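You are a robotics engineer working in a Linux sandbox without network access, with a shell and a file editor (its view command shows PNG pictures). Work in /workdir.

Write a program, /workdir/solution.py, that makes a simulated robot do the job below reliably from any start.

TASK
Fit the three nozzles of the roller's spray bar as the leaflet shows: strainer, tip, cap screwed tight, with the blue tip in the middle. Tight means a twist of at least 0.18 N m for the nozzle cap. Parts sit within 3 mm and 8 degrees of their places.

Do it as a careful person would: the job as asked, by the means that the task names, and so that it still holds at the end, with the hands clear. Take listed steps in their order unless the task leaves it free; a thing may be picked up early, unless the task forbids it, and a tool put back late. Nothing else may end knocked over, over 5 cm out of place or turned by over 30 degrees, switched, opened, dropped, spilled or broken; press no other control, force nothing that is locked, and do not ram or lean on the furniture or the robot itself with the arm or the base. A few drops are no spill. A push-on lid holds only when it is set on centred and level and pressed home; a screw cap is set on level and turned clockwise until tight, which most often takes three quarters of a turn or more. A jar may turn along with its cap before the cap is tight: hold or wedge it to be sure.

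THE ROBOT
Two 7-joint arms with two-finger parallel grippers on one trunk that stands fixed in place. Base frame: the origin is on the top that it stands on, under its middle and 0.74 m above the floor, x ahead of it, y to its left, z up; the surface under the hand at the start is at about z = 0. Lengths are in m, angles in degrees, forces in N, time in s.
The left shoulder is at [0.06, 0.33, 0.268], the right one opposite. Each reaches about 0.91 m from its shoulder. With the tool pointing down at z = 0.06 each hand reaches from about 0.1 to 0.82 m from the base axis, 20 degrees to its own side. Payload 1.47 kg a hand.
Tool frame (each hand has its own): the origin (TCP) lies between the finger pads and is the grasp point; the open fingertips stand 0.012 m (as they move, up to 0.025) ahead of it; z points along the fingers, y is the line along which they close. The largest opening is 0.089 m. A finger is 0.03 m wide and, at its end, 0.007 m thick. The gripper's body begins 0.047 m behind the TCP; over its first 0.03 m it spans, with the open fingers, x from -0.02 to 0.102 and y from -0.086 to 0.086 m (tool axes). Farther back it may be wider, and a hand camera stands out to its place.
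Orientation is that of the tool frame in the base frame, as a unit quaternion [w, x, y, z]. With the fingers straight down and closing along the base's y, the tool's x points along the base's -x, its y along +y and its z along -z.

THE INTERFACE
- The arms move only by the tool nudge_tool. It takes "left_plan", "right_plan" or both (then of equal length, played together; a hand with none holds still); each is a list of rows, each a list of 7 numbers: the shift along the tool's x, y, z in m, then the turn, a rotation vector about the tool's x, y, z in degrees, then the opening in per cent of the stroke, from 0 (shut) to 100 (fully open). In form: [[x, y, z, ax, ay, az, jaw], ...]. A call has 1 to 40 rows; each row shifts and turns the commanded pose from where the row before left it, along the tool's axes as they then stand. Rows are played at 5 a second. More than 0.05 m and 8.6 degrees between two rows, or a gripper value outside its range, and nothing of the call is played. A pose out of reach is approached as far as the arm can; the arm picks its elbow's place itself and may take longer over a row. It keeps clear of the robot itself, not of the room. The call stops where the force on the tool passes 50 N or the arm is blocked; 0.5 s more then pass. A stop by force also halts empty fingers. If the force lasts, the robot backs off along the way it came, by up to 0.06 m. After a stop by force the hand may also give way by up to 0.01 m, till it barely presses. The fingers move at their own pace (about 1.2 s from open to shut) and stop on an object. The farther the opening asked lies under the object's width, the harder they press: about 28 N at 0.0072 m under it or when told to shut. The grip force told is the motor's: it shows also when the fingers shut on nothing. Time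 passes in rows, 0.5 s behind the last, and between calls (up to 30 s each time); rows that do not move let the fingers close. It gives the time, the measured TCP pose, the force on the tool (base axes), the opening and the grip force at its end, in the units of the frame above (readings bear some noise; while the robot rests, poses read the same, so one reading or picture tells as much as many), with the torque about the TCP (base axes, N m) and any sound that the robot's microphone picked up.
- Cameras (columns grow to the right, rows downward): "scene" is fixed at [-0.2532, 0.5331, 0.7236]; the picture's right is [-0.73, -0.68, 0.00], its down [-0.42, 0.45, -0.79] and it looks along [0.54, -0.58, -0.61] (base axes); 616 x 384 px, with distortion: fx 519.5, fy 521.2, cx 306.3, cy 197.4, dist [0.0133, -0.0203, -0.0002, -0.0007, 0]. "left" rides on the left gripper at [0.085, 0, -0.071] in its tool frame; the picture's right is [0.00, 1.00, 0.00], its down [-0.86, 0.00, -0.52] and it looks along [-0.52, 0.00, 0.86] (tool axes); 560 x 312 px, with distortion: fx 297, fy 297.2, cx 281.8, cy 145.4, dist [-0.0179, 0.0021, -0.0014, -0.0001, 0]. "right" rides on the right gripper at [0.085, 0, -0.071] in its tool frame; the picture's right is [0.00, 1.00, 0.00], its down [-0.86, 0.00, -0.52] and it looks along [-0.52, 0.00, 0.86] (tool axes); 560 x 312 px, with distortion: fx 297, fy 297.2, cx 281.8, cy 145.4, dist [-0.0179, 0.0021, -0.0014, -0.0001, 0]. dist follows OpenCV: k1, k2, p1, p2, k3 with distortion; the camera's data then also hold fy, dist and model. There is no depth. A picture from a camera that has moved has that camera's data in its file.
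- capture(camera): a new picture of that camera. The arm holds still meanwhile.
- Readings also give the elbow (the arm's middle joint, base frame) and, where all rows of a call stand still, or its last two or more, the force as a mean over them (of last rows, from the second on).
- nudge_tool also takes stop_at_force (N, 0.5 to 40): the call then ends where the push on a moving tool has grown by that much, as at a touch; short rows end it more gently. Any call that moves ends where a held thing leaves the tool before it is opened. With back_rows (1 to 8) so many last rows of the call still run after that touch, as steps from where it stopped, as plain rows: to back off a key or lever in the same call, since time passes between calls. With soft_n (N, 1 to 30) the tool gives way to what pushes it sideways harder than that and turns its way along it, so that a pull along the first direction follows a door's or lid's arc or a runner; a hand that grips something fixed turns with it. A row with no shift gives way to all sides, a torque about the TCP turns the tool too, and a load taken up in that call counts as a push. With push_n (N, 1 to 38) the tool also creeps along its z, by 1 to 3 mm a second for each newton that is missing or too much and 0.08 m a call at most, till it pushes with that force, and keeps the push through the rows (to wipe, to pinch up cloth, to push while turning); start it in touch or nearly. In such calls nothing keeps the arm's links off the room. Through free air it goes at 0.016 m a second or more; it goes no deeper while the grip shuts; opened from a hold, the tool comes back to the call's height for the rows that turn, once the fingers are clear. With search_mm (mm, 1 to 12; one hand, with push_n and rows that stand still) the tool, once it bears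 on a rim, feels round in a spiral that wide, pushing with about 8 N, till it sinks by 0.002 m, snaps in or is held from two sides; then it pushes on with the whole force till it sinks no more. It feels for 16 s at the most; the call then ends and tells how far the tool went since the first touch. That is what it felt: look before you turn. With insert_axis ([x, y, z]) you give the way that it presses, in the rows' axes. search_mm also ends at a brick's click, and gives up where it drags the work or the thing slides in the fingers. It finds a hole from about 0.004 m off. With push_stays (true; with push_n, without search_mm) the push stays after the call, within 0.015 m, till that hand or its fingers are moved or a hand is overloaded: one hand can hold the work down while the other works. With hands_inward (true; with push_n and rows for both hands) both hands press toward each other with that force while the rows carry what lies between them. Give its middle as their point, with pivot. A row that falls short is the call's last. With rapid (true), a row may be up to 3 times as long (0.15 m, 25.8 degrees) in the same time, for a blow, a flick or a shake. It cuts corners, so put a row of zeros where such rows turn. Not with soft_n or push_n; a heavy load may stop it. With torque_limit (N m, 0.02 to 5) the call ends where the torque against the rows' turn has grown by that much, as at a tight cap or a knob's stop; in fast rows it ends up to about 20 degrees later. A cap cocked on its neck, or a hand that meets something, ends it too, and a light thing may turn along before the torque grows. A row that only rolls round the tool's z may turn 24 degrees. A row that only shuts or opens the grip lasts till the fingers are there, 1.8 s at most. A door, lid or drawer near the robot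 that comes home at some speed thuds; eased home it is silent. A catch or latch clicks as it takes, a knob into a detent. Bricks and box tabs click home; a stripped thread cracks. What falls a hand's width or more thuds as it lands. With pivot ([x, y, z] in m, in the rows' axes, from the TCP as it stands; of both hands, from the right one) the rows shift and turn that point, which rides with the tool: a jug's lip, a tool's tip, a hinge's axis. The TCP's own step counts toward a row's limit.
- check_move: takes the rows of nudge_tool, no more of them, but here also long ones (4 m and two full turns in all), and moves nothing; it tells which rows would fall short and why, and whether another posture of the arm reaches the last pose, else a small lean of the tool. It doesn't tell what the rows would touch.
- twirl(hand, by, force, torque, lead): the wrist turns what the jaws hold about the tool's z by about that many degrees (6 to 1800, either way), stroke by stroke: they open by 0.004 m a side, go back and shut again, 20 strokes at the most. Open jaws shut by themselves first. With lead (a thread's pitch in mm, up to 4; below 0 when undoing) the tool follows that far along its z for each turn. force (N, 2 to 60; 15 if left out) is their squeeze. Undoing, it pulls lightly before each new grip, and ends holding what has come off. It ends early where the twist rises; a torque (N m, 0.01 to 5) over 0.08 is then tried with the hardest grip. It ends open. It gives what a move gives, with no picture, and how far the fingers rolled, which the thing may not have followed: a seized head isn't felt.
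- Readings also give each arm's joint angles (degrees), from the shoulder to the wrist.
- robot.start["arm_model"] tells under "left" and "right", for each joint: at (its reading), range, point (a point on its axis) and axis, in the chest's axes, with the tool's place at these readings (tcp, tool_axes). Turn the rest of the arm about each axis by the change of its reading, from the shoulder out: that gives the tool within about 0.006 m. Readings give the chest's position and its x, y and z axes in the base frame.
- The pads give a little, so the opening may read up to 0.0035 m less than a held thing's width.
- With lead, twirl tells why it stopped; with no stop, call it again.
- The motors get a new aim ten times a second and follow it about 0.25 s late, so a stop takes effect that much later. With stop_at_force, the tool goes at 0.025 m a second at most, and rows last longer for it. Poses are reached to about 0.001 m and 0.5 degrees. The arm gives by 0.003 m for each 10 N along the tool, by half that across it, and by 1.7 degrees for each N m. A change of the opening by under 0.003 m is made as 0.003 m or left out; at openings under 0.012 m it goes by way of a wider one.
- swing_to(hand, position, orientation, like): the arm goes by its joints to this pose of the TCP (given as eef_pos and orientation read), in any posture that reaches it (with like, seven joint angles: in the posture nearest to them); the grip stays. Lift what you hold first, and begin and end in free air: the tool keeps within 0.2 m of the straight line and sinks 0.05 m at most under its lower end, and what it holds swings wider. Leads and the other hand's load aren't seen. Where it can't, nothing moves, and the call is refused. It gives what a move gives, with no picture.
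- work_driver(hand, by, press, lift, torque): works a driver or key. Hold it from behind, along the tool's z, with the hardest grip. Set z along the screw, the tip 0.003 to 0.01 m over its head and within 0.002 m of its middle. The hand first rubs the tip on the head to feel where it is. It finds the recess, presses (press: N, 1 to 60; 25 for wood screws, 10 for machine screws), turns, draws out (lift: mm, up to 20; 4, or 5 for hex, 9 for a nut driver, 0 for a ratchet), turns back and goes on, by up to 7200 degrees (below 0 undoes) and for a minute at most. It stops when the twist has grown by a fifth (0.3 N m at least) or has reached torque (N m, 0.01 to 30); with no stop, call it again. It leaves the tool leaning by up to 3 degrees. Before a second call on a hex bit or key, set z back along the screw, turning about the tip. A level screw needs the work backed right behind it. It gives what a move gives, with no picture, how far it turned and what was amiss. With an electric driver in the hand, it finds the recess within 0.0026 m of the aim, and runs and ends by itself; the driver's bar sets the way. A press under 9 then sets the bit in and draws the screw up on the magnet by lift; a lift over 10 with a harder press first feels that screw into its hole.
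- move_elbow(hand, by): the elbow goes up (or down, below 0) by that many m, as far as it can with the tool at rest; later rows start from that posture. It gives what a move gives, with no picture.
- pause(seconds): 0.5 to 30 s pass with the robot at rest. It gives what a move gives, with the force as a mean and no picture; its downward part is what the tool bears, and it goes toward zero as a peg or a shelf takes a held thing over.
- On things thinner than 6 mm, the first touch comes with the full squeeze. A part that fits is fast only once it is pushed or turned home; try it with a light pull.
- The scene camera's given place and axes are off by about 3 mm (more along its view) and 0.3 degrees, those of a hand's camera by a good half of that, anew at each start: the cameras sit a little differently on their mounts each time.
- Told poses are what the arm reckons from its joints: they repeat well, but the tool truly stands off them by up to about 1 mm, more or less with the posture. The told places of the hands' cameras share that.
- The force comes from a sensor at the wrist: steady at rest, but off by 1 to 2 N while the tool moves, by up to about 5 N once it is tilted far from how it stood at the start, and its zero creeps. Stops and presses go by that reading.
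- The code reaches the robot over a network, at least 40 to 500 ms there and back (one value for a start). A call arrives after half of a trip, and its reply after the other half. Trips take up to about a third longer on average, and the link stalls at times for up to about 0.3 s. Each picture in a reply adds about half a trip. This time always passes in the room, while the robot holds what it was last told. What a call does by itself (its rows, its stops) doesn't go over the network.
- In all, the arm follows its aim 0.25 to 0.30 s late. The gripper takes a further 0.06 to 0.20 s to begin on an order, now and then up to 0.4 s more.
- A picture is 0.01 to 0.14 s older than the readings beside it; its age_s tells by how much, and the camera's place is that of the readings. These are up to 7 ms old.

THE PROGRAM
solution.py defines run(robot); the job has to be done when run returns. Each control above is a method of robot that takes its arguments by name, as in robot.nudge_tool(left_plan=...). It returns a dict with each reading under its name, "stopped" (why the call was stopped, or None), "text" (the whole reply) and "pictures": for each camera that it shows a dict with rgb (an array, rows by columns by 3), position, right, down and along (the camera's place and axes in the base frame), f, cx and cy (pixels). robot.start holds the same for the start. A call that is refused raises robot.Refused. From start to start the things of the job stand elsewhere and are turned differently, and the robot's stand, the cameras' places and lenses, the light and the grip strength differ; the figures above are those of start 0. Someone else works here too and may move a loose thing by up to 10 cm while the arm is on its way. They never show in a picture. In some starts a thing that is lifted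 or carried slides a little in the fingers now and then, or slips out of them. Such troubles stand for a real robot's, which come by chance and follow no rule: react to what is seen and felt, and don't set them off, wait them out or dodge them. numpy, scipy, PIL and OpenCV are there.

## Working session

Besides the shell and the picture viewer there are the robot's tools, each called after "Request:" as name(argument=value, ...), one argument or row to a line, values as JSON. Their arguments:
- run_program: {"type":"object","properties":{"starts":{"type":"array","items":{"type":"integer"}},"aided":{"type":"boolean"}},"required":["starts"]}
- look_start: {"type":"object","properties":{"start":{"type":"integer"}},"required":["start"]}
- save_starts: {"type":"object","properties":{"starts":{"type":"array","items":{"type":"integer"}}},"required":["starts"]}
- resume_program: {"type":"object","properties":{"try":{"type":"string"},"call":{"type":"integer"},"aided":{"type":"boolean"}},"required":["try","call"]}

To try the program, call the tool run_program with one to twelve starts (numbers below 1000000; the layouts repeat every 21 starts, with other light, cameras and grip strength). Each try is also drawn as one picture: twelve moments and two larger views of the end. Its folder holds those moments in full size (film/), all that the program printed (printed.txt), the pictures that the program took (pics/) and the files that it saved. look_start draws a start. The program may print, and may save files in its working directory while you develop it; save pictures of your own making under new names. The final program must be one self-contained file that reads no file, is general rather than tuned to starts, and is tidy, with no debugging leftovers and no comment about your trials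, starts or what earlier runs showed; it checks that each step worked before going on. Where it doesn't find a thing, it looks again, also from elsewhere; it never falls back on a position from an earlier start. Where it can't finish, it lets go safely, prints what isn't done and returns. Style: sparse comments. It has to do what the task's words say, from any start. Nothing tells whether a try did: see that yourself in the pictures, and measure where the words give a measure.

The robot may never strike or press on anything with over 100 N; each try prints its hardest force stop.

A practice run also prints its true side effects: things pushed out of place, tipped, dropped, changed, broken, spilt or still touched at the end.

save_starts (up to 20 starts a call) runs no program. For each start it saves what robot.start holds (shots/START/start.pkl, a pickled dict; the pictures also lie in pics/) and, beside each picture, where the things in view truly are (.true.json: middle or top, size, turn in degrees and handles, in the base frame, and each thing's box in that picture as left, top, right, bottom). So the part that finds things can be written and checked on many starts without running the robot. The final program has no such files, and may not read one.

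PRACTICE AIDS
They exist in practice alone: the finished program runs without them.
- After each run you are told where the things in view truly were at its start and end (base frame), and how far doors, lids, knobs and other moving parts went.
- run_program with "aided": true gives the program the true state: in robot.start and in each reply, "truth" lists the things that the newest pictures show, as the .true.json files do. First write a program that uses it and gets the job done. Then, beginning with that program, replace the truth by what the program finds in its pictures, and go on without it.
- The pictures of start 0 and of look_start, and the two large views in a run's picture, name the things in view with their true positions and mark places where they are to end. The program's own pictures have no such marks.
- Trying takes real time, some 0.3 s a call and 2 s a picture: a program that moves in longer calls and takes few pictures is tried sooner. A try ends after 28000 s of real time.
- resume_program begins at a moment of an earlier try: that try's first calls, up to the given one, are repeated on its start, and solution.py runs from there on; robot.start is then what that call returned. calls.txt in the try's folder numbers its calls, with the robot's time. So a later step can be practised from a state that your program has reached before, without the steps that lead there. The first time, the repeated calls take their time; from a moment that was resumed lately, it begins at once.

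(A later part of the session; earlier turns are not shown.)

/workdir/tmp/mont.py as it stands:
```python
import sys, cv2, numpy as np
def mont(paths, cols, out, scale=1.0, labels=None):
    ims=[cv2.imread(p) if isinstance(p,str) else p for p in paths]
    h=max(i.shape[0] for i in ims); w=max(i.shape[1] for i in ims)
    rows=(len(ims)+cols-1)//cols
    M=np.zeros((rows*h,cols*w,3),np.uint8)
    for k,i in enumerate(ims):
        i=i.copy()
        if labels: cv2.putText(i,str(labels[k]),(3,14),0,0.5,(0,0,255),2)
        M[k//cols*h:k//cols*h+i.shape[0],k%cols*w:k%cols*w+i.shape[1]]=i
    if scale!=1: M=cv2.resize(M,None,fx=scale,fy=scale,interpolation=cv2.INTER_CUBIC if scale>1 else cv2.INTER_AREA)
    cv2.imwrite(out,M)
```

View /workdir/tmp/m0.png

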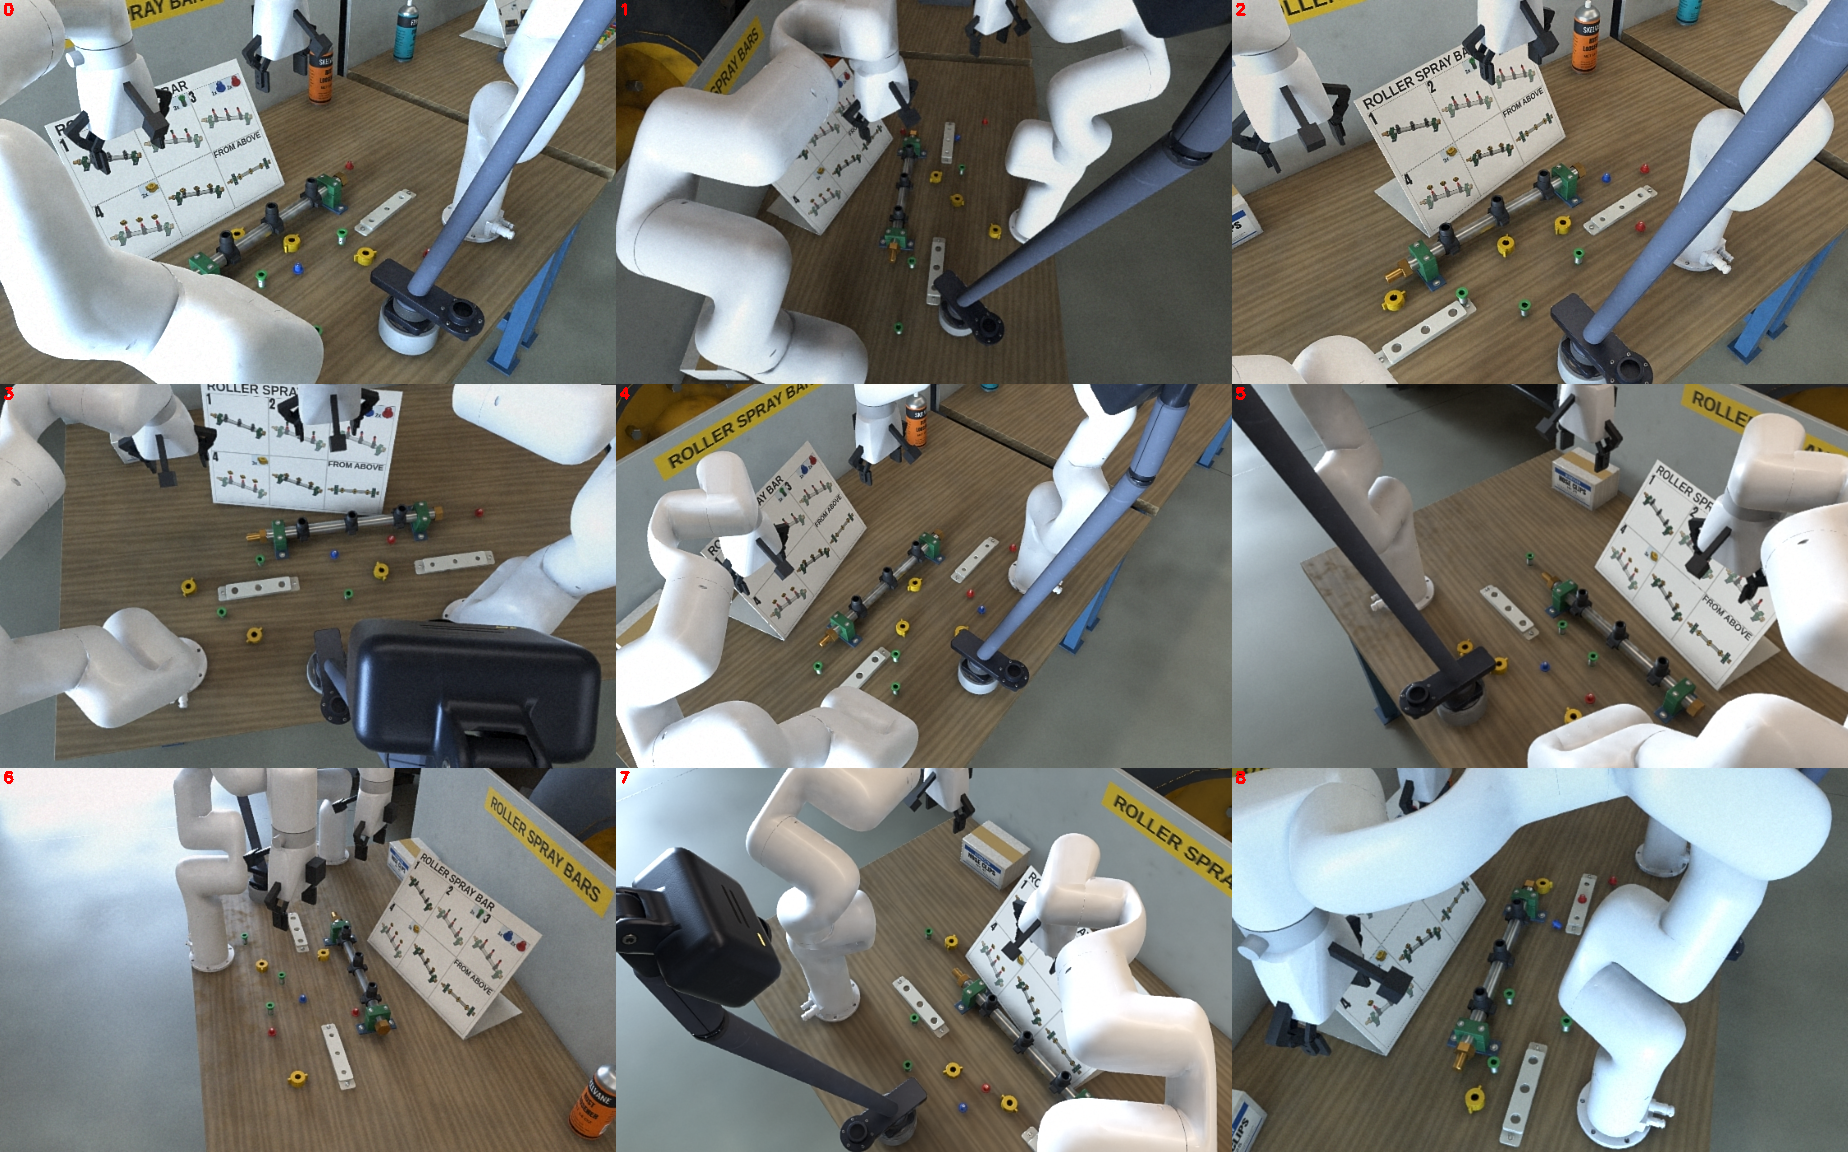

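View /workdir/tmp/m1.png

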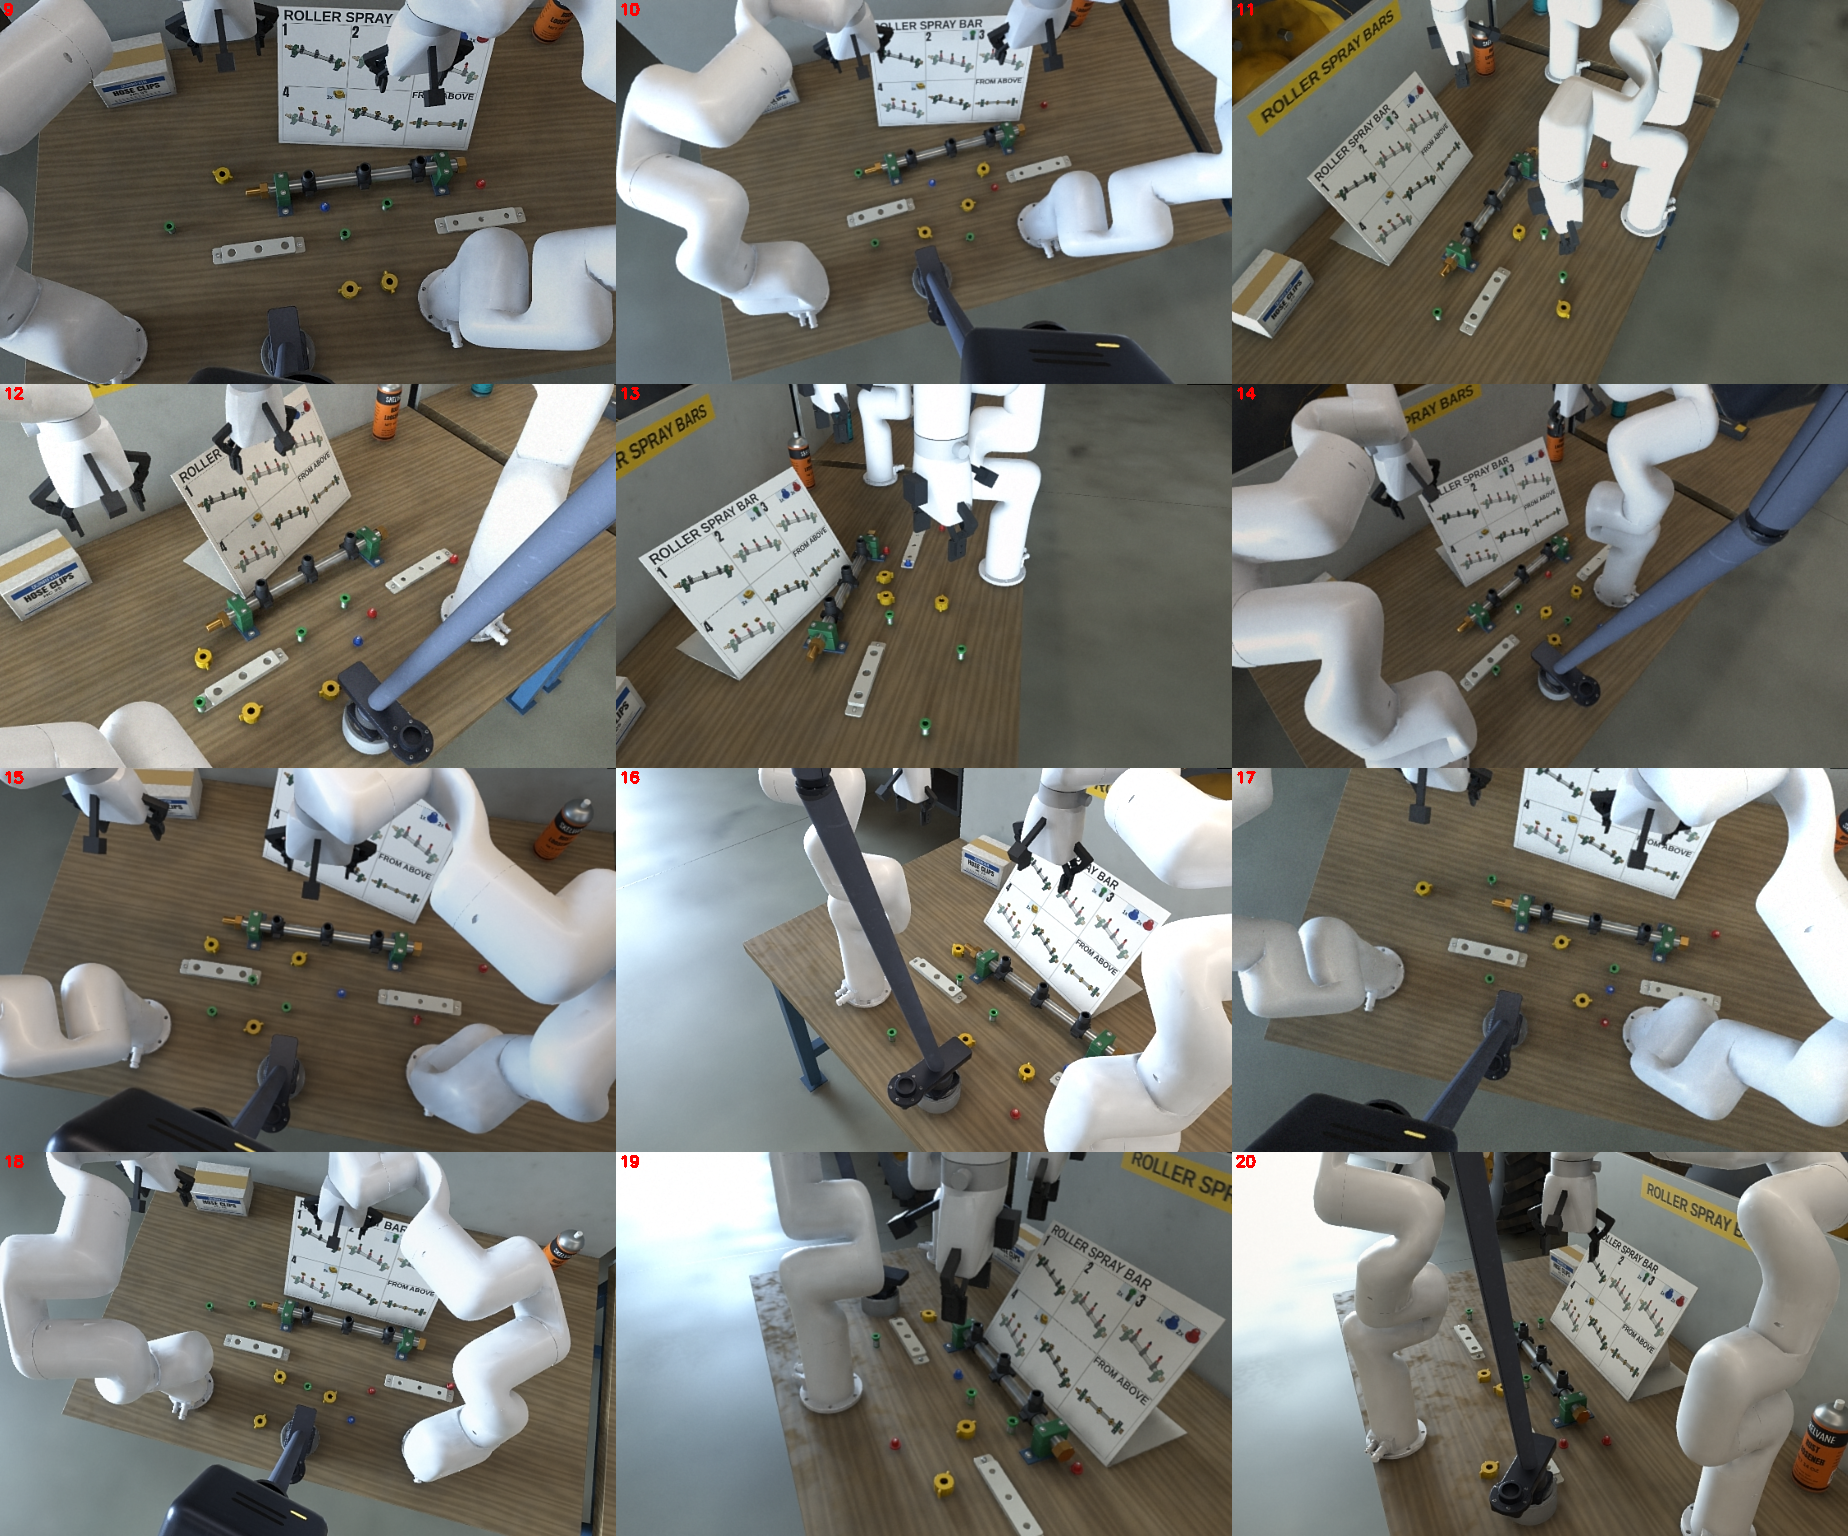

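View /workdir/tmp/s0.png

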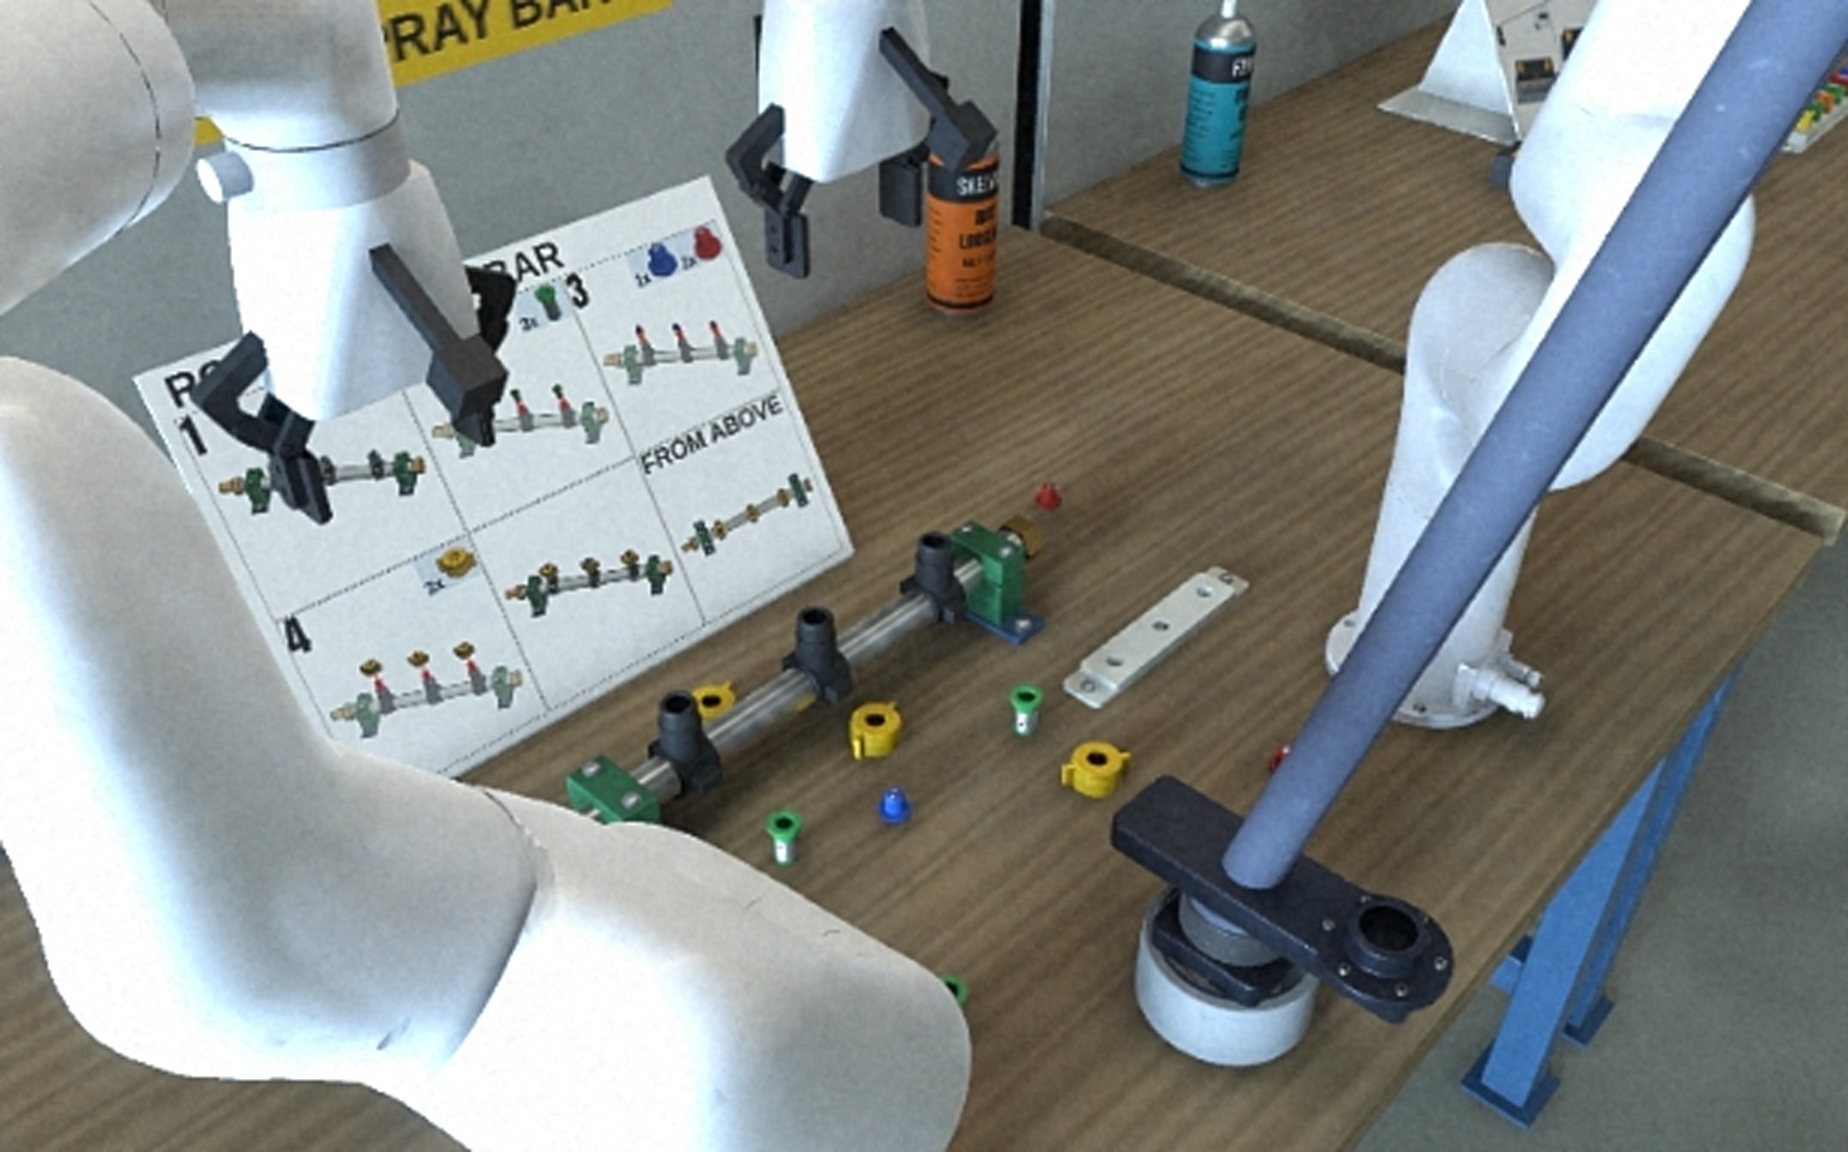

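```bash
cd /workdir; cat > tmp/truth.py <<'E'
import json,glob
def truth(s):
    out=[]
    for c in ('scene','left','right'):
        d=json.load(open(f'/workdir/shots/{s}/pics/000_{c}.true.json'))
        for t in d['things']:
            if not any(t['name']==o['name'] and t['centre']==o['centre'] for o in out): out.append(t)
    return out
E
cd tmp; python3 -c "
from truth import *
import collections
names=collections.Counter()
for s in list(range(21))+[21,22,23,29]:
    T=truth(s)
    print('--',s)
    for n in ['nozzle strainer','red spray tip','blue spray tip','nozzle cap','spray bar leaflet']:
        print('  ',n[:12],' '.join('(%.3f %.3f %.3f|%d%s)'%(*t['centre'],t['yaw'],'' if t['tilt']==0 else ' tilt %s'%t['tilt']) for t in T if t['name']==n))
    for t in T: names[t['name'],tuple(t['size']),tuple(k for k in t if k not in('name','centre','size','yaw','tilt','foot_top_z','box'))]+=1
print(names)
"
```

```text
-- 0
   nozzle strai (0.256 0.100 0.016|-150) (0.222 -0.090 0.016|-124) (0.099 0.126 0.016|-104)
   red spray ti (0.071 -0.175 0.011|-18) (0.378 -0.306 0.011|-60)
   blue spray t (0.231 0.029 0.011|2)
   nozzle cap (0.383 0.049 0.009|-75) (0.289 -0.013 0.009|100) (0.158 -0.085 0.009|57)
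   spray bar le (0.551 0.056 0.133|-93)
-- 1
   nozzle strai (0.175 0.009 0.016|90) (0.061 0.136 0.016|164) (0.331 -0.310 0.016|-161)
   red spray ti (0.588 -0.273 0.011|123) (0.448 -0.527 0.011|134)
   blue spray t (0.449 -0.399 0.010|112 tilt 42)
   nozzle cap (0.364 -0.233 0.009|89) (0.256 -0.224 0.009|-159) (0.110 -0.235 0.009|166)
   spray bar le (0.583 0.001 0.133|-65)
-- 2
   nozzle strai (0.227 0.101 0.020|-30) (0.140 0.026 0.016|-42) (0.168 -0.124 0.016|-150)
   red spray ti (0.152 -0.278 0.011|63) (0.267 -0.407 0.011|50)
   blue spray t (0.298 -0.318 0.011|-78)
   nozzle cap (0.303 0.200 0.009|-89) (0.281 -0.032 0.009|-44) (0.253 -0.155 0.009|-74)
   spray bar le (0.525 -0.116 0.133|-80)
-- 3
   nozzle strai (0.163 0.222 0.016|174) (0.278 0.123 0.016|-173) (0.166 -0.068 0.016|91)
   red spray ti (0.292 -0.196 0.011|-119) (0.332 -0.424 0.011|173)
   blue spray t (0.274 -0.055 0.011|57)
   nozzle cap (0.239 0.295 0.009|-30) (0.104 0.155 0.009|-54) (0.215 -0.156 0.009|-168)
   spray bar le (0.500 -0.002 0.133|-103)
-- 4
   nozzle strai (0.124 0.158 0.016|27) (0.180 0.094 0.016|144) (0.301 0.234 0.016|-144)
   red spray ti (0.153 -0.176 0.011|11) (0.154 -0.380 0.011|166)
   blue spray t (0.101 -0.152 0.011|103)
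   nozzle cap (0.099 -0.063 0.009|79) (0.223 0.019 0.009|-40) (0.286 -0.105 0.009|-104)
   spray bar le (0.573 0.049 0.133|-76)
-- 5
   nozzle strai (0.352 0.228 0.016|164) (0.267 -0.093 0.016|-51) (0.272 0.011 0.016|142)
   red spray ti (0.203 -0.155 0.011|139) (0.351 -0.484 0.011|127)
   blue spray t (0.181 -0.040 0.011|-101)
   nozzle cap (0.107 0.021 0.009|3) (0.075 0.102 0.009|35) (0.147 -0.167 0.009|80)
   spray bar le (0.539 -0.104 0.133|-97)
-- 6
   nozzle strai (0.284 -0.309 0.016|130) (0.100 -0.231 0.016|-163) (0.323 -0.415 0.016|86)
   red spray ti (0.366 -0.469 0.011|136) (0.504 -0.304 0.011|-55)
   blue spray t (0.368 -0.336 0.011|65)
   nozzle cap (0.206 -0.292 0.009|-52) (0.323 -0.160 0.009|-98) (0.493 -0.548 0.009|50)
   spray bar le (0.624 -0.051 0.133|-29)
-- 7
   nozzle strai (0.095 0.075 0.016|152) (0.177 0.158 0.016|-54) (0.358 0.333 0.016|-166)
   red spray ti (0.205 -0.069 0.011|129)
   blue spray t (0.137 -0.070 0.011|-124)
   nozzle cap (0.392 0.279 0.009|-153) (0.172 0.007 0.009|156) (0.222 -0.126 0.009|93)
   spray bar le (0.463 0.007 0.133|-98)
-- 8
   nozzle strai (0.175 0.195 0.016|111) (0.278 0.310 0.016|26) (0.294 0.165 0.016|-169)
   red spray ti (0.215 -0.135 0.015|-90) (0.159 -0.216 0.011|27)
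   blue spray t (0.252 -0.051 0.009|-100 tilt 110)
   nozzle cap (0.291 0.374 0.009|-95) (0.313 -0.157 0.009|-153)
   spray bar le (0.545 0.115 0.133|-97)
-- 9
   nozzle strai (0.284 0.210 0.016|25) (0.218 -0.144 0.016|67) (0.271 -0.243 0.016|-42)
   red spray ti (0.294 -0.456 0.011|87)
   blue spray t (0.289 -0.114 0.011|-175)
   nozzle cap (0.391 0.094 0.009|64) (0.107 -0.136 0.009|-92) (0.110 -0.217 0.009|-170)
   spray bar le (0.512 -0.260 0.133|-101)
-- 10
   nozzle strai (0.133 0.120 0.016|-129) (0.078 -0.129 0.016|77) (0.337 0.117 0.016|-175)
   red spray ti (0.196 -0.242 0.011|-35) (0.401 -0.470 0.011|24)
   blue spray t (0.258 -0.077 0.011|164)
   nozzle cap (0.256 -0.228 0.009|152) (0.126 -0.017 0.009|-137) (0.168 -0.153 0.009|90)
   spray bar le (0.517 -0.200 0.133|-103)
-- 11
   nozzle strai (0.336 0.446 0.016|-84) (0.648 0.449 0.016|145) (0.340 0.309 0.016|24)
   red spray ti (0.091 0.122 0.011|-79)
   blue spray t (0.307 0.271 0.011|83)
   nozzle cap (0.276 0.015 0.009|-141) (0.361 0.523 0.009|-80) (0.399 0.278 0.009|78)
   spray bar le (0.665 0.053 0.133|-134)
-- 12
   nozzle strai (0.204 0.229 0.020|-136) (0.237 -0.130 0.016|61) (0.222 -0.007 0.016|-149)
   red spray ti (0.185 -0.162 0.011|8) (0.190 -0.416 0.011|61)
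   blue spray t (0.148 -0.094 0.011|28)
   nozzle cap (0.143 0.160 0.009|81) (0.294 0.177 0.009|-7) (0.095 0.017 0.009|-105)
   spray bar le (0.533 -0.138 0.133|-72)
-- 13
   nozzle strai (0.501 0.612 0.016|-6) (0.337 0.507 0.016|-12) (0.410 0.330 0.016|97)
   red spray ti (0.277 0.085 0.011|-45) (0.076 0.077 0.011|-160)
   blue spray t (0.261 0.175 0.015|-158)
   nozzle cap (0.340 0.184 0.009|-13) (0.275 0.349 0.009|49) (0.378 0.257 0.009|126)
   spray bar le (0.616 0.115 0.133|-151)
-- 14
   nozzle strai (0.130 0.095 0.016|123) (0.089 -0.140 0.016|52) (0.219 -0.074 0.016|24)
   red spray ti (0.243 -0.228 0.011|35)
   blue spray t 
   nozzle cap (0.080 -0.076 0.009|10) (0.137 -0.238 0.009|148) (0.155 -0.123 0.009|-82)
   spray bar le (0.463 -0.242 0.133|-98)
-- 15
   nozzle strai (0.115 0.178 0.016|88) (0.200 0.102 0.020|21) (0.150 0.015 0.016|95)
   red spray ti (0.172 -0.281 0.009|73 tilt 110) (0.318 -0.425 0.011|-91)
   blue spray t (0.206 -0.104 0.011|-133)
   nozzle cap (0.273 0.007 0.009|134) (0.274 0.218 0.009|-145) (0.097 0.081 0.009|119)
   spray bar le (0.562 -0.085 0.133|-107)
-- 16
   nozzle strai (0.012 0.164 0.016|100) (0.227 0.051 0.016|36) (0.247 0.184 0.016|136)
   red spray ti (0.082 -0.145 0.011|-94) (0.319 -0.300 0.011|-82)
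   blue spray t (0.248 -0.153 0.011|3)
   nozzle cap (0.325 0.270 0.009|80) (0.172 -0.099 0.009|-154) (0.131 0.046 0.009|124)
   spray bar le (0.527 0.090 0.133|-100)
-- 17
   nozzle strai (0.101 0.062 0.016|13) (0.188 -0.217 0.016|113) (0.339 0.115 0.016|105)
   red spray ti (0.062 -0.221 0.011|-164) (0.327 -0.442 0.011|-117)
   blue spray t (0.140 -0.220 0.011|107)
   nozzle cap (0.284 0.276 0.009|-58) (0.226 -0.083 0.009|118) (0.100 -0.160 0.009|102)
   spray bar le (0.514 -0.133 0.133|-97)
-- 18
   nozzle strai (0.294 0.346 0.016|-144) (0.331 0.229 0.016|46) (0.137 0.015 0.016|4)
   red spray ti (0.173 -0.159 0.011|-130) (0.240 -0.367 0.010|11 tilt 42)
   blue spray t (0.082 -0.121 0.011|164)
   nozzle cap (0.128 -0.051 0.009|140) (0.017 0.115 0.009|156) (0.147 0.096 0.009|-143)
   spray bar le (0.482 -0.059 0.133|-92)
-- 19
   nozzle strai (0.071 -0.157 0.016|141) (0.331 -0.249 0.016|-136) (0.425 -0.293 0.016|-30)
   red spray ti (0.244 -0.411 0.011|-49) (0.550 -0.336 0.011|-123)
   blue spray t (0.282 -0.187 0.011|-120)
   nozzle cap (0.355 -0.458 0.009|91) (0.137 -0.005 0.009|-4) (0.348 -0.327 0.009|-119)
   spray bar le (0.505 -0.096 0.133|-42)
-- 20
   nozzle strai (0.573 0.423 0.016|-143) (0.326 0.140 0.016|-3) (0.598 0.207 0.016|-68)
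   red spray ti (0.162 -0.010 0.011|28) (0.204 -0.091 0.011|-60)
   blue spray t (0.347 0.042 0.011|87)
   nozzle cap (0.285 0.184 0.009|-71) (0.320 0.251 0.009|174) (0.041 0.102 0.009|152)
   spray bar le (0.570 -0.019 0.133|-134)
-- 21
   nozzle strai (0.256 0.100 0.016|-150) (0.222 -0.090 0.016|-124) (0.099 0.126 0.016|-104)
   red spray ti (0.071 -0.175 0.011|-18) (0.378 -0.307 0.011|-60)
   blue spray t (0.231 0.029 0.011|2)
   nozzle cap (0.383 0.049 0.009|-75) (0.289 -0.014 0.009|100) (0.158 -0.086 0.009|57)
   spray bar le (0.551 0.055 0.133|-93)
-- 22
   nozzle strai (0.175 0.009 0.016|90) (0.061 0.136 0.016|164) (0.331 -0.310 0.016|-161)
   red spray ti (0.588 -0.273 0.011|123) (0.448 -0.527 0.011|134)
   blue spray t (0.449 -0.399 0.010|112 tilt 42)
   nozzle cap (0.364 -0.233 0.009|89) (0.256 -0.224 0.009|-159) (0.110 -0.235 0.009|166)
   spray bar le (0.583 0.001 0.133|-65)
-- 23
   nozzle strai (0.227 0.101 0.020|-30) (0.140 0.026 0.016|-42) (0.168 -0.124 0.016|-150)
   red spray ti (0.152 -0.278 0.011|63) (0.267 -0.407 0.011|50)
   blue spray t (0.298 -0.318 0.011|-78)
   nozzle cap (0.303 0.200 0.009|-89) (0.281 -0.032 0.009|-44) (0.253 -0.155 0.009|-74)
   spray bar le (0.525 -0.116 0.133|-80)
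-- 29
   nozzle strai (0.175 0.195 0.016|111) (0.278 0.310 0.016|26) (0.294 0.165 0.016|-169)
   red spray ti (0.215 -0.135 0.015|-90) (0.159 -0.216 0.011|27)
   blue spray t (0.252 -0.051 0.009|-100 tilt 110)
   nozzle cap (0.145 -0.027 0.009|104) (0.291 0.374 0.009|-95) (0.313 -0.157 0.009|-153)
   spray bar le (0.545 0.115 0.133|-97)
Counter({('nozzle strainer', (0.021, 0.021, 0.031), ()): 75, ('nozzle cap', (0.046, 0.033, 0.018), ()): 74, ('red spray tip', (0.021, 0.021, 0.021), ()): 46, ('spray bar leaflet', (0.42, 0.193, 0.265), ()): 25, ('blue spray tip', (0.021, 0.021, 0.021), ()): 24, ('hose clips box', (0.16, 0.11, 0.09), ()): 12, ('penetrating oil can', (0.066, 0.064, 0.198), ()): 1})
```

```bash
cd /workdir; cat > tmp/base.py <<'E'
import numpy as np, cv2, pickle, json
from scipy.spatial.transform import Rotation as Rot

def quat_R(q): return Rot.from_quat([q[1],q[2],q[3],q[0]]).as_matrix()
def R_quat(R):
    q=Rot.from_matrix(R).as_quat(); return [float(q[3]),float(q[0]),float(q[1]),float(q[2])]
DOWN=np.diag([-1.,1.,-1.])
def tool_R(yaw=0,pitch=0):
    return Rot.from_euler('z',yaw,degrees=True).as_matrix()@DOWN@Rot.from_euler('y',pitch,degrees=True).as_matrix()
CAM=np.array([0.085,0,-0.071]); ALONG=np.array([-0.517,0,0.856])
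class Bot:
    def __init__(s,robot):
        s.r=robot; s.last=robot.start; s.jaw={'left':100,'right':100}; s.n=0; s.log=[]
    def pose(s,h): return np.array(s.last[h+'_eef_pos']),quat_R(s.last[h+'_orientation'])
    def rows(s,h,p,R,jaw=None,step=0.045,ang=8.0,start=None):
        p0,R0=start or s.pose(h)
        jaw=s.jaw[h] if jaw is None else jaw
        rv=Rot.from_matrix(R0.T@R).as_rotvec()
        n=int(max(1,np.ceil(np.linalg.norm(p-p0)/step),np.ceil(np.degrees(np.linalg.norm(rv))/ang)))
        out=[]
        for i in range(n):
            Ri=R0@Rot.from_rotvec(rv*i/n).as_matrix()
            out.append([*map(float,Ri.T@(p-p0)/n),*map(float,np.degrees(rv)/n),float(jaw)])
        return out
    def play(s,h,rows,**k):
        s.last=s.r.nudge_tool(**{h+'_plan':rows},**k); s.jaw[h]=rows[-1][6]
        return s.last
    def go(s,h,p,R,jaw=None,step=0.045,ang=8.0,**k):
        p=np.array(p,float)
        rows=s.rows(h,p,R,jaw,step,ang)
        for i in range(0,len(rows),40): s.play(h,rows[i:i+40],**k)
        q,Q=s.pose(h)
        print('go',h,np.round(p,4),'err mm',np.round((q-p)*1e3,1),'deg %.2f'%np.degrees(Rot.from_matrix(Q.T@R).magnitude()),s.last['stopped'],'t',s.last['clock'],'F',s.last[h+'_contact_force'],'w',s.last[h+'_gripper_width'],s.last[h+'_joint angles'],list(s.last.get('pictures',{})))
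    def look(s,h,target,dist,yaw,pitch,**k):
        R=tool_R(yaw,pitch); p=np.array(target)-R@ALONG*dist-R@CAM
        s.go(h,p,R,**k)
    def snap(s,c,tag=''):
        r=s.r.capture(camera=c); 
        d=dict(r['pictures'][c]); d['tag']=tag; d['cam']=c
        d['state']={k:v for k,v in r.items() if k not in('pictures','text')}
        s.log.append(d); return d
    def save(s): pickle.dump(s.log,open('shots.pkl','wb'))
E
cat > tmp/e1.py <<'E'
def run(robot):
    b=Bot(robot)
    print(json.dumps(robot.start.get('truth'),default=str))
    print([m for m in dir(robot) if not m.startswith('__')])
    b.go('left',[0.3,0.42,0.35],tool_R(0,0))
    print(b.last['text']); print(b.last.keys())
    h='right'
    # leaflet
    b.look(h,[0.55,0.056,0.133],0.36,0,-25); b.snap(h,'leaf')
    print(b.last.keys())
    b.look(h,[0.55,-0.06,0.16],0.2,0,-25); b.snap(h,'leaf')
    b.look(h,[0.53,-0.06,0.08],0.2,0,-20); b.snap(h,'leaf')
    b.go(h,[0.3,-0.05,0.3],tool_R(0,0))
    b.look(h,[0.25,0,0],0.45,0,31); b.snap(h,'top')
    b.snap('scene')
    b.look(h,[0.25,0,0],0.35,0,0); b.snap(h,'top')
    b.look(h,[0.23,0.029,0.01],0.15,0,0); b.snap(h,'tip')
    b.look(h,[0.222,-0.09,0.016],0.15,0,0); b.snap(h,'strainer')
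    b.go(h,[0.3,-0.05,0.2],tool_R(0,0))
    b.look(h,[0.34,-0.03,0.08],0.16,0,0); b.snap(h,'body')
    b.go(h,[0.3,-0.05,0.2],tool_R(0,0))
    b.look(h,[0.34,-0.03,0.08],0.16,0,31); b.snap(h,'body')
    b.save()
E
cat tmp/base.py tmp/e1.py > solution.py
```

```text
(no output)
```

Request:
run_program(
  starts=[0],
  aided=true,
)

```text
start 0: the program ran to its end; ended at 25 s after 23 calls; force stops 0; side effects: none; picture: runs/004_start0/film.png
truly, at the start (base frame, m): nozzle strainer middle [0.256, 0.1, 0.016], turned -150.0 degrees; red spray tip middle [0.071, -0.175, 0.011], turned -18.0 degrees; nozzle strainer middle [0.222, -0.09, 0.016], turned -124.0 degrees; blue spray tip middle [0.231, 0.029, 0.011], turned 2.0 degrees; nozzle strainer middle [0.099, 0.126, 0.016], turned -104.0 degrees; red spray tip middle [0.378, -0.306, 0.011], turned -60.0 degrees; nozzle cap middle [0.383, 0.049, 0.009], turned -75.0 degrees; nozzle cap middle [0.289, -0.013, 0.009], turned 100.0 degrees; nozzle cap middle [0.158, -0.085, 0.009], turned 57.0 degrees; spray bar leaflet middle [0.551, 0.056, 0.133], turned -93.0 degrees; hose clips box middle [0.665, 0.47, 0.045], turned -84.0 degrees
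truly, at the end (base frame, m): nozzle strainer middle [0.256, 0.1, 0.016], turned -150.0 degrees; red spray tip middle [0.071, -0.175, 0.011], turned -18.0 degrees; nozzle strainer middle [0.222, -0.09, 0.016], turned -124.0 degrees; blue spray tip middle [0.231, 0.029, 0.011], turned 2.0 degrees; red spray tip middle [0.378, -0.306, 0.011], turned -60.0 degrees; nozzle cap middle [0.383, 0.049, 0.009], turned -75.0 degrees; nozzle cap middle [0.289, -0.013, 0.009], turned 100.0 degrees; nozzle cap middle [0.158, -0.085, 0.009], turned 57.0 degrees; spray bar leaflet middle [0.551, 0.056, 0.133], turned -93.0 degrees
t_force', 'right_moment', 'right_gripper_width', 'right_grasp_force', 'right_joint angles', 'right_elbow', "left joints allow a turn about the tool's z of", 'chest position', 'chest axes', 'truth', 'pictures'])
go right [0.3581 0.056  0.3052] err mm [ 1.7 -1.1 -0.5] deg 0.24 None t 4.0 F [0.3, -0.2, 0.2] w 0.0889 [49.2, -8.6, 11.0, 119.0, -23.6, 58.5, -109.4] []
dict_keys(['stopped', 'text', 'clock', 'left_eef_pos', 'left_orientation', 'left_contact_force', 'left_moment', 'left_gripper_width', 'left_grasp_force', 'left_joint angles', 'left_elbow', 'right_eef_pos', 'right_orientation', 'right_contact_force', 'right_moment', 'right_gripper_width', 'right_grasp_force', 'right_joint angles', 'right_elbow', "right joints allow a turn about the tool's z of", 'chest position', 'chest axes', 'truth', 'pictures'])
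go right [ 0.491 -0.06   0.243] err mm [-2.1  1.7  0.1] deg 0.17 None t 6.7 F [0.3, -0.2, 0.1] w 0.0889 [39.1, -5.8, -2.2, 128.0, -23.8, 40.0, -126.9] []
go right [ 0.4784 -0.06    0.1679] err mm [ 0.3 -1.1  1. ] deg 0.33 None t 8.7 F [0.2, -0.2, 0.1] w 0.0889 [38.4, 0.4, -2.6, 132.3, -21.8, 33.0, -127.2] []
go right [ 0.3  -0.05  0.3 ] err mm [-0.1 -0.8 -0.5] deg 0.47 None t 10.6 F [0.2, -0.3, 0.0] w 0.0889 [46.0, -22.0, 2.7, 127.0, 1.2, 74.6, -131.9] []
go right [0.2853 0.     0.3454] err mm [-0.4  0.5 -0.6] deg 0.28 None t 12.9 F [-0.5, 0.2, -0.1] w 0.0889 [45.2, 2.1, -2.9, 96.4, 21.0, 104.7, -136.6] []
go right [0.1541 0.     0.2286] err mm [0.4 0.2 0.5] deg 0.20 None t 14.8 F [-0.2, -0.3, 0.3] w 0.0889 [57.1, -25.6, 15.0, 140.6, 7.2, 64.4, -112.3] []
go right [0.2375 0.029  0.0674] err mm [-0.8 -0.5 -0.4] deg 0.47 None t 16.6 F [0.4, 0.2, 0.3] w 0.0889 [51.1, 3.7, 12.5, 142.9, -0.8, 33.7, -115.7] []
go right [ 0.2295 -0.09    0.0734] err mm [1.1 0.4 0.7] deg 0.28 None t 18.8 F [0.1, -0.1, -0.1] w 0.0889 [47.8, -17.0, 7.9, 163.4, 3.7, 33.6, -127.9] []
go right [ 0.3  -0.05  0.2 ] err mm [-1.  -0.5  0.3] deg 0.26 None t 20.5 F [0.2, -0.1, -0.2] w 0.0889 [45.1, -17.8, 4.2, 139.8, 1.3, 58.1, -131.6] []
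go right [ 0.3423 -0.03    0.146 ] err mm [0.3 0.7 0.2] deg 0.36 None t 21.7 F [-0.1, -0.3, 0.0] w 0.0889 [43.6, -4.6, 3.0, 136.6, 0.6, 47.8, -133.9] []
go right [ 0.3  -0.05  0.2 ] err mm [-0.7  0.  -0.5] deg 0.49 None t 23.2 F [0.0, 0.2, 0.4] w 0.0889 [44.7, -17.9, 4.7, 140.0, 1.3, 57.5, -131.1] []
go right [ 0.3759 -0.03    0.1354] err mm [ 0.8  0.1 -0.9] deg 0.59 None t 24.8 F [-0.8, 0.2, -0.3] w 0.0889 [37.6, 20.2, -3.5, 106.9, 18.4, 80.6, -153.6] []
```

```bash
cd /workdir/runs/004_start0; ls . pics; head -c 5000 printed.txt; cat calls.txt | cut -c1-200 | head -8; cd /workdir/tmp; cat > show.py <<'E'
import sys,pickle,cv2
from mont import mont
def load(run): return pickle.load(open(f'/workdir/runs/{run}/shots.pkl','rb'))
def show(run,idx=None,cols=3,scale=1,out='/workdir/tmp/v.png'):
    L=load(run)
    idx=idx if idx is not None else range(len(L))
    mont([L[i]['rgb'][...,::-1].copy() for i in idx],cols,out,scale,labels=[f"{i} {L[i]['tag']}" for i in idx])
E
python3 -c "
from show import *
show('004_start0',[0,1,2,3],2,1.7,'v0.png');show('004_start0',[6,7,8,9],2,1.7,'v1.png')"
```

```text
.:
calls.txt
film
film.png
pics
printed.txt
shots.pkl
solution.py

pics:
000_left.json
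000_left.png
000_right.json
000_right.png
000_scene.json
000_scene.png
003_right.json
003_right.png
006_right.json
006_right.png
008_right.json
008_right.png
012_right.json
012_right.png
013_scene.json
013_scene.png
015_right.json
015_right.png
017_right.json
017_right.png
020_right.json
020_right.png
023_right.json
023_right.png
027_right.json
027_right.png
[{"name": "nozzle strainer", "centre": [0.256, 0.1, 0.016], "size": [0.021, 0.021, 0.031], "yaw": -150.0, "tilt": 0, "foot_top_z": [0.0, 0.031]}, {"name": "red spray tip", "centre": [0.071, -0.175, 0.011], "size": [0.021, 0.021, 0.021], "yaw": -18.0, "tilt": 0, "foot_top_z": [0.0, 0.021]}, {"name": "nozzle strainer", "centre": [0.222, -0.09, 0.016], "size": [0.021, 0.021, 0.031], "yaw": -124.0, "tilt": 0, "foot_top_z": [0.0, 0.031]}, {"name": "blue spray tip", "centre": [0.231, 0.029, 0.011], "size": [0.021, 0.021, 0.021], "yaw": 2.0, "tilt": 0, "foot_top_z": [0.0, 0.021]}, {"name": "nozzle strainer", "centre": [0.099, 0.126, 0.016], "size": [0.021, 0.021, 0.031], "yaw": -104.0, "tilt": 0, "foot_top_z": [0.0, 0.031]}, {"name": "red spray tip", "centre": [0.378, -0.306, 0.011], "size": [0.021, 0.021, 0.021], "yaw": -60.0, "tilt": 0, "foot_top_z": [0.0, 0.021]}, {"name": "nozzle cap", "centre": [0.383, 0.049, 0.009], "size": [0.046, 0.033, 0.018], "yaw": -75.0, "tilt": 0, "foot_top_z": [0.0, 0.019]}, {"name": "nozzle cap", "centre": [0.289, -0.013, 0.009], "size": [0.046, 0.033, 0.018], "yaw": 100.0, "tilt": 0, "foot_top_z": [0.0, 0.019]}, {"name": "nozzle cap", "centre": [0.158, -0.085, 0.009], "size": [0.046, 0.033, 0.018], "yaw": 57.0, "tilt": 0, "foot_top_z": [0.0, 0.019]}, {"name": "spray bar leaflet", "centre": [0.551, 0.056, 0.133], "size": [0.42, 0.193, 0.265], "yaw": -93.0, "tilt": 0, "foot_top_z": [0.0, 0.265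]}, {"name": "hose clips box", "centre": [0.665, 0.47, 0.045], "size": [0.16, 0.11, 0.09], "yaw": -84.0, "tilt": 0, "foot_top_z": [0.0, 0.09]}]
['Refused', '_answer', '_n', 'start']
go left [0.3  0.42 0.35] err mm [-1.  -0.2  0.4] deg 0.28 None t 1.8 F [-0.2, 0.2, 0.6] w 0.0889 [57.9, -68.2, -35.5, 129.0, -35.1, 110.4, -151.0] []
clock: 1.8
left_eef_pos: [0.299, 0.4198, 0.3504]
left_orientation: [0.002, 0.001, 1.0, -0.001]
left_contact_force: [-0.2, 0.2, 0.6]
left_moment: [-0.01, -0.03, 0.0]
left_gripper_width: 0.0889
left_grasp_force: 0.1
left_joint angles: [57.9, -68.2, -35.5, 129.0, -35.1, 110.4, -151.0]
left_elbow: [-0.0499, 0.5628, 0.417]
right_eef_pos: [0.381, -0.0867, 0.3162]
right_orientation: [0.0, -0.001, 1.0, 0.0]
right_contact_force: [0.0, 0.2, 0.1]
right_moment: [-0.02, 0.0, 0.0]
right_gripper_width: 0.0889
right_grasp_force: 0.1
right_joint angles: [45.1, -15.0, -6.9, 117.9, -1.8, 76.9, -141.3]
right_elbow: [0.0467, -0.3521, 0.565]
left joints allow a turn about the tool's z of: [70.0, -360.0]
chest position: [-0.0, -0.0, 0.268]
chest axes: [[1.0, 0.0001, 0.0], [-0.0001, 1.0, 0.0], [0.0, 0.0, 1.0]]
dict_keys(['stopped', 'text', 'clock', 'left_eef_pos', 'left_orientation', 'left_contact_force', 'left_moment', 'left_gripper_width', 'left_grasp_force', 'left_joint angles', 'left_elbow', 'right_eef_pos', 'right_orientation', 'right_contact_force', 'right_moment', 'right_gripper_width', 'right_grasp_force', 'right_joint angles', 'right_elbow', "left joints allow a turn about the tool's z of", 'chest position', 'chest axes', 'truth', 'pictures'])
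go right [0.3581 0.056  0.3052] err mm [ 1.7 -1.1 -0.5] deg 0.24 None t 4.0 F [0.3, -0.2, 0.2] w 0.0889 [49.2, -8.6, 11.0, 119.0, -23.6, 58.5, -109.4] []
dict_keys(['stopped', 'text', 'clock', 'left_eef_pos', 'left_orientation', 'left_contact_force', 'left_moment', 'left_gripper_width', 'left_grasp_force', 'left_joint angles', 'left_elbow', 'right_eef_pos', 'right_orientation', 'right_contact_force', 'right_moment', 'right_gripper_width', 'right_grasp_force', 'right_joint angles', 'right_elbow', "right joints allow a turn about the tool's z of", 'chest position', 'chest axes', 'truth', 'pictures'])
go right [ 0.491 -0.06   0.243] err mm [-2.1  1.7  0.1] deg 0.17 None t 6.7 F [0.3, -0.2, 0.1] w 0.0889 [39.1, -5.8, -2.2, 128.0, -23.8, 40.0, -126.9] []
go right [ 0.4784 -0.06    0.1679] err mm [ 0.3 -1.1  1. ] deg 0.33 None t 8.7 F [0.2, -0.2, 0.1] w 0.0889 [38.4, 0.4, -2.6, 132.3, -21.8, 33.0, -127.2] []
go right [ 0.3  -0.05  0.3 ] err mm [-0.1 -0.8 -0.5] deg 0.47 None t 10.6 F [0.2, -0.3, 0.0] w 0.0889 [46.0, -22.0, 2.7, 127.0, 1.2, 74.6, -131.9] []
go right [0.2853 0.     0.3454] err mm [-0.4  0.5 -0.6] deg 0.28 None t 12.9 F [-0.5, 0.2, -0.1] w 0.0889 [45.2, 2.1, -2.9, 96.4, 21.0, 104.7, -136.6] []
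go right [0.1541 0.     0.2286] err mm [0.4 0.2 0.5] deg 0.20 None t 14.8 F [-0.2, -0.3, 0.3] w 0.0889 [57.1, -25.6, 15.0, 140.6, 7.2, 64.4, -112.3] []
go right [0.2375 0.029  0.0674] err mm [-0.8 -0.5 -0.4] deg 0.47 None t 16.6 F [0.4, 0.2, 0.3] w 0.0889 [51.1, 3.7, 12.5, 142.9, -0.8, 33.7, -115.7] []
go right [ 0.2295 -0.09    0.0734] err mm [1.1 0.4 0.7] deg 0.28 None t 18.8 F [0.1, -0.1, -0.1] w 0.0889 [47.8, -17.0, 7.9, 163.4, 3.7, 33.6, -127.9] []
go right [ 0.3  -0.05  0.2 ] err mm [-1.  -0.5  0.3] deg 0.26 None t 20.5 F [0.2, -0.1, -0.2] w 0.0889 [45.1, -17.8, 4.2, 139.8, 1.3, 58.1, -131.6] []
go right [ 0.3423 -0.03    0.146 ] err mm [0.3 0.7 0.2] deg 0.36 None t 21.7 F [-0.1, -0.3, 0.0] w 0.0889 [43.6, -4.6, 3.0, 136.6, 0.6, 47.8, -133.9] 1 1.8 s nudge_tool
2 4.0 s nudge_tool
3 4.2 s capture
4 6.7 s nudge_tool
5 6.8 s capture
6 8.7 s nudge_tool
7 8.8 s capture
8 10.6 s nudge_tool
```

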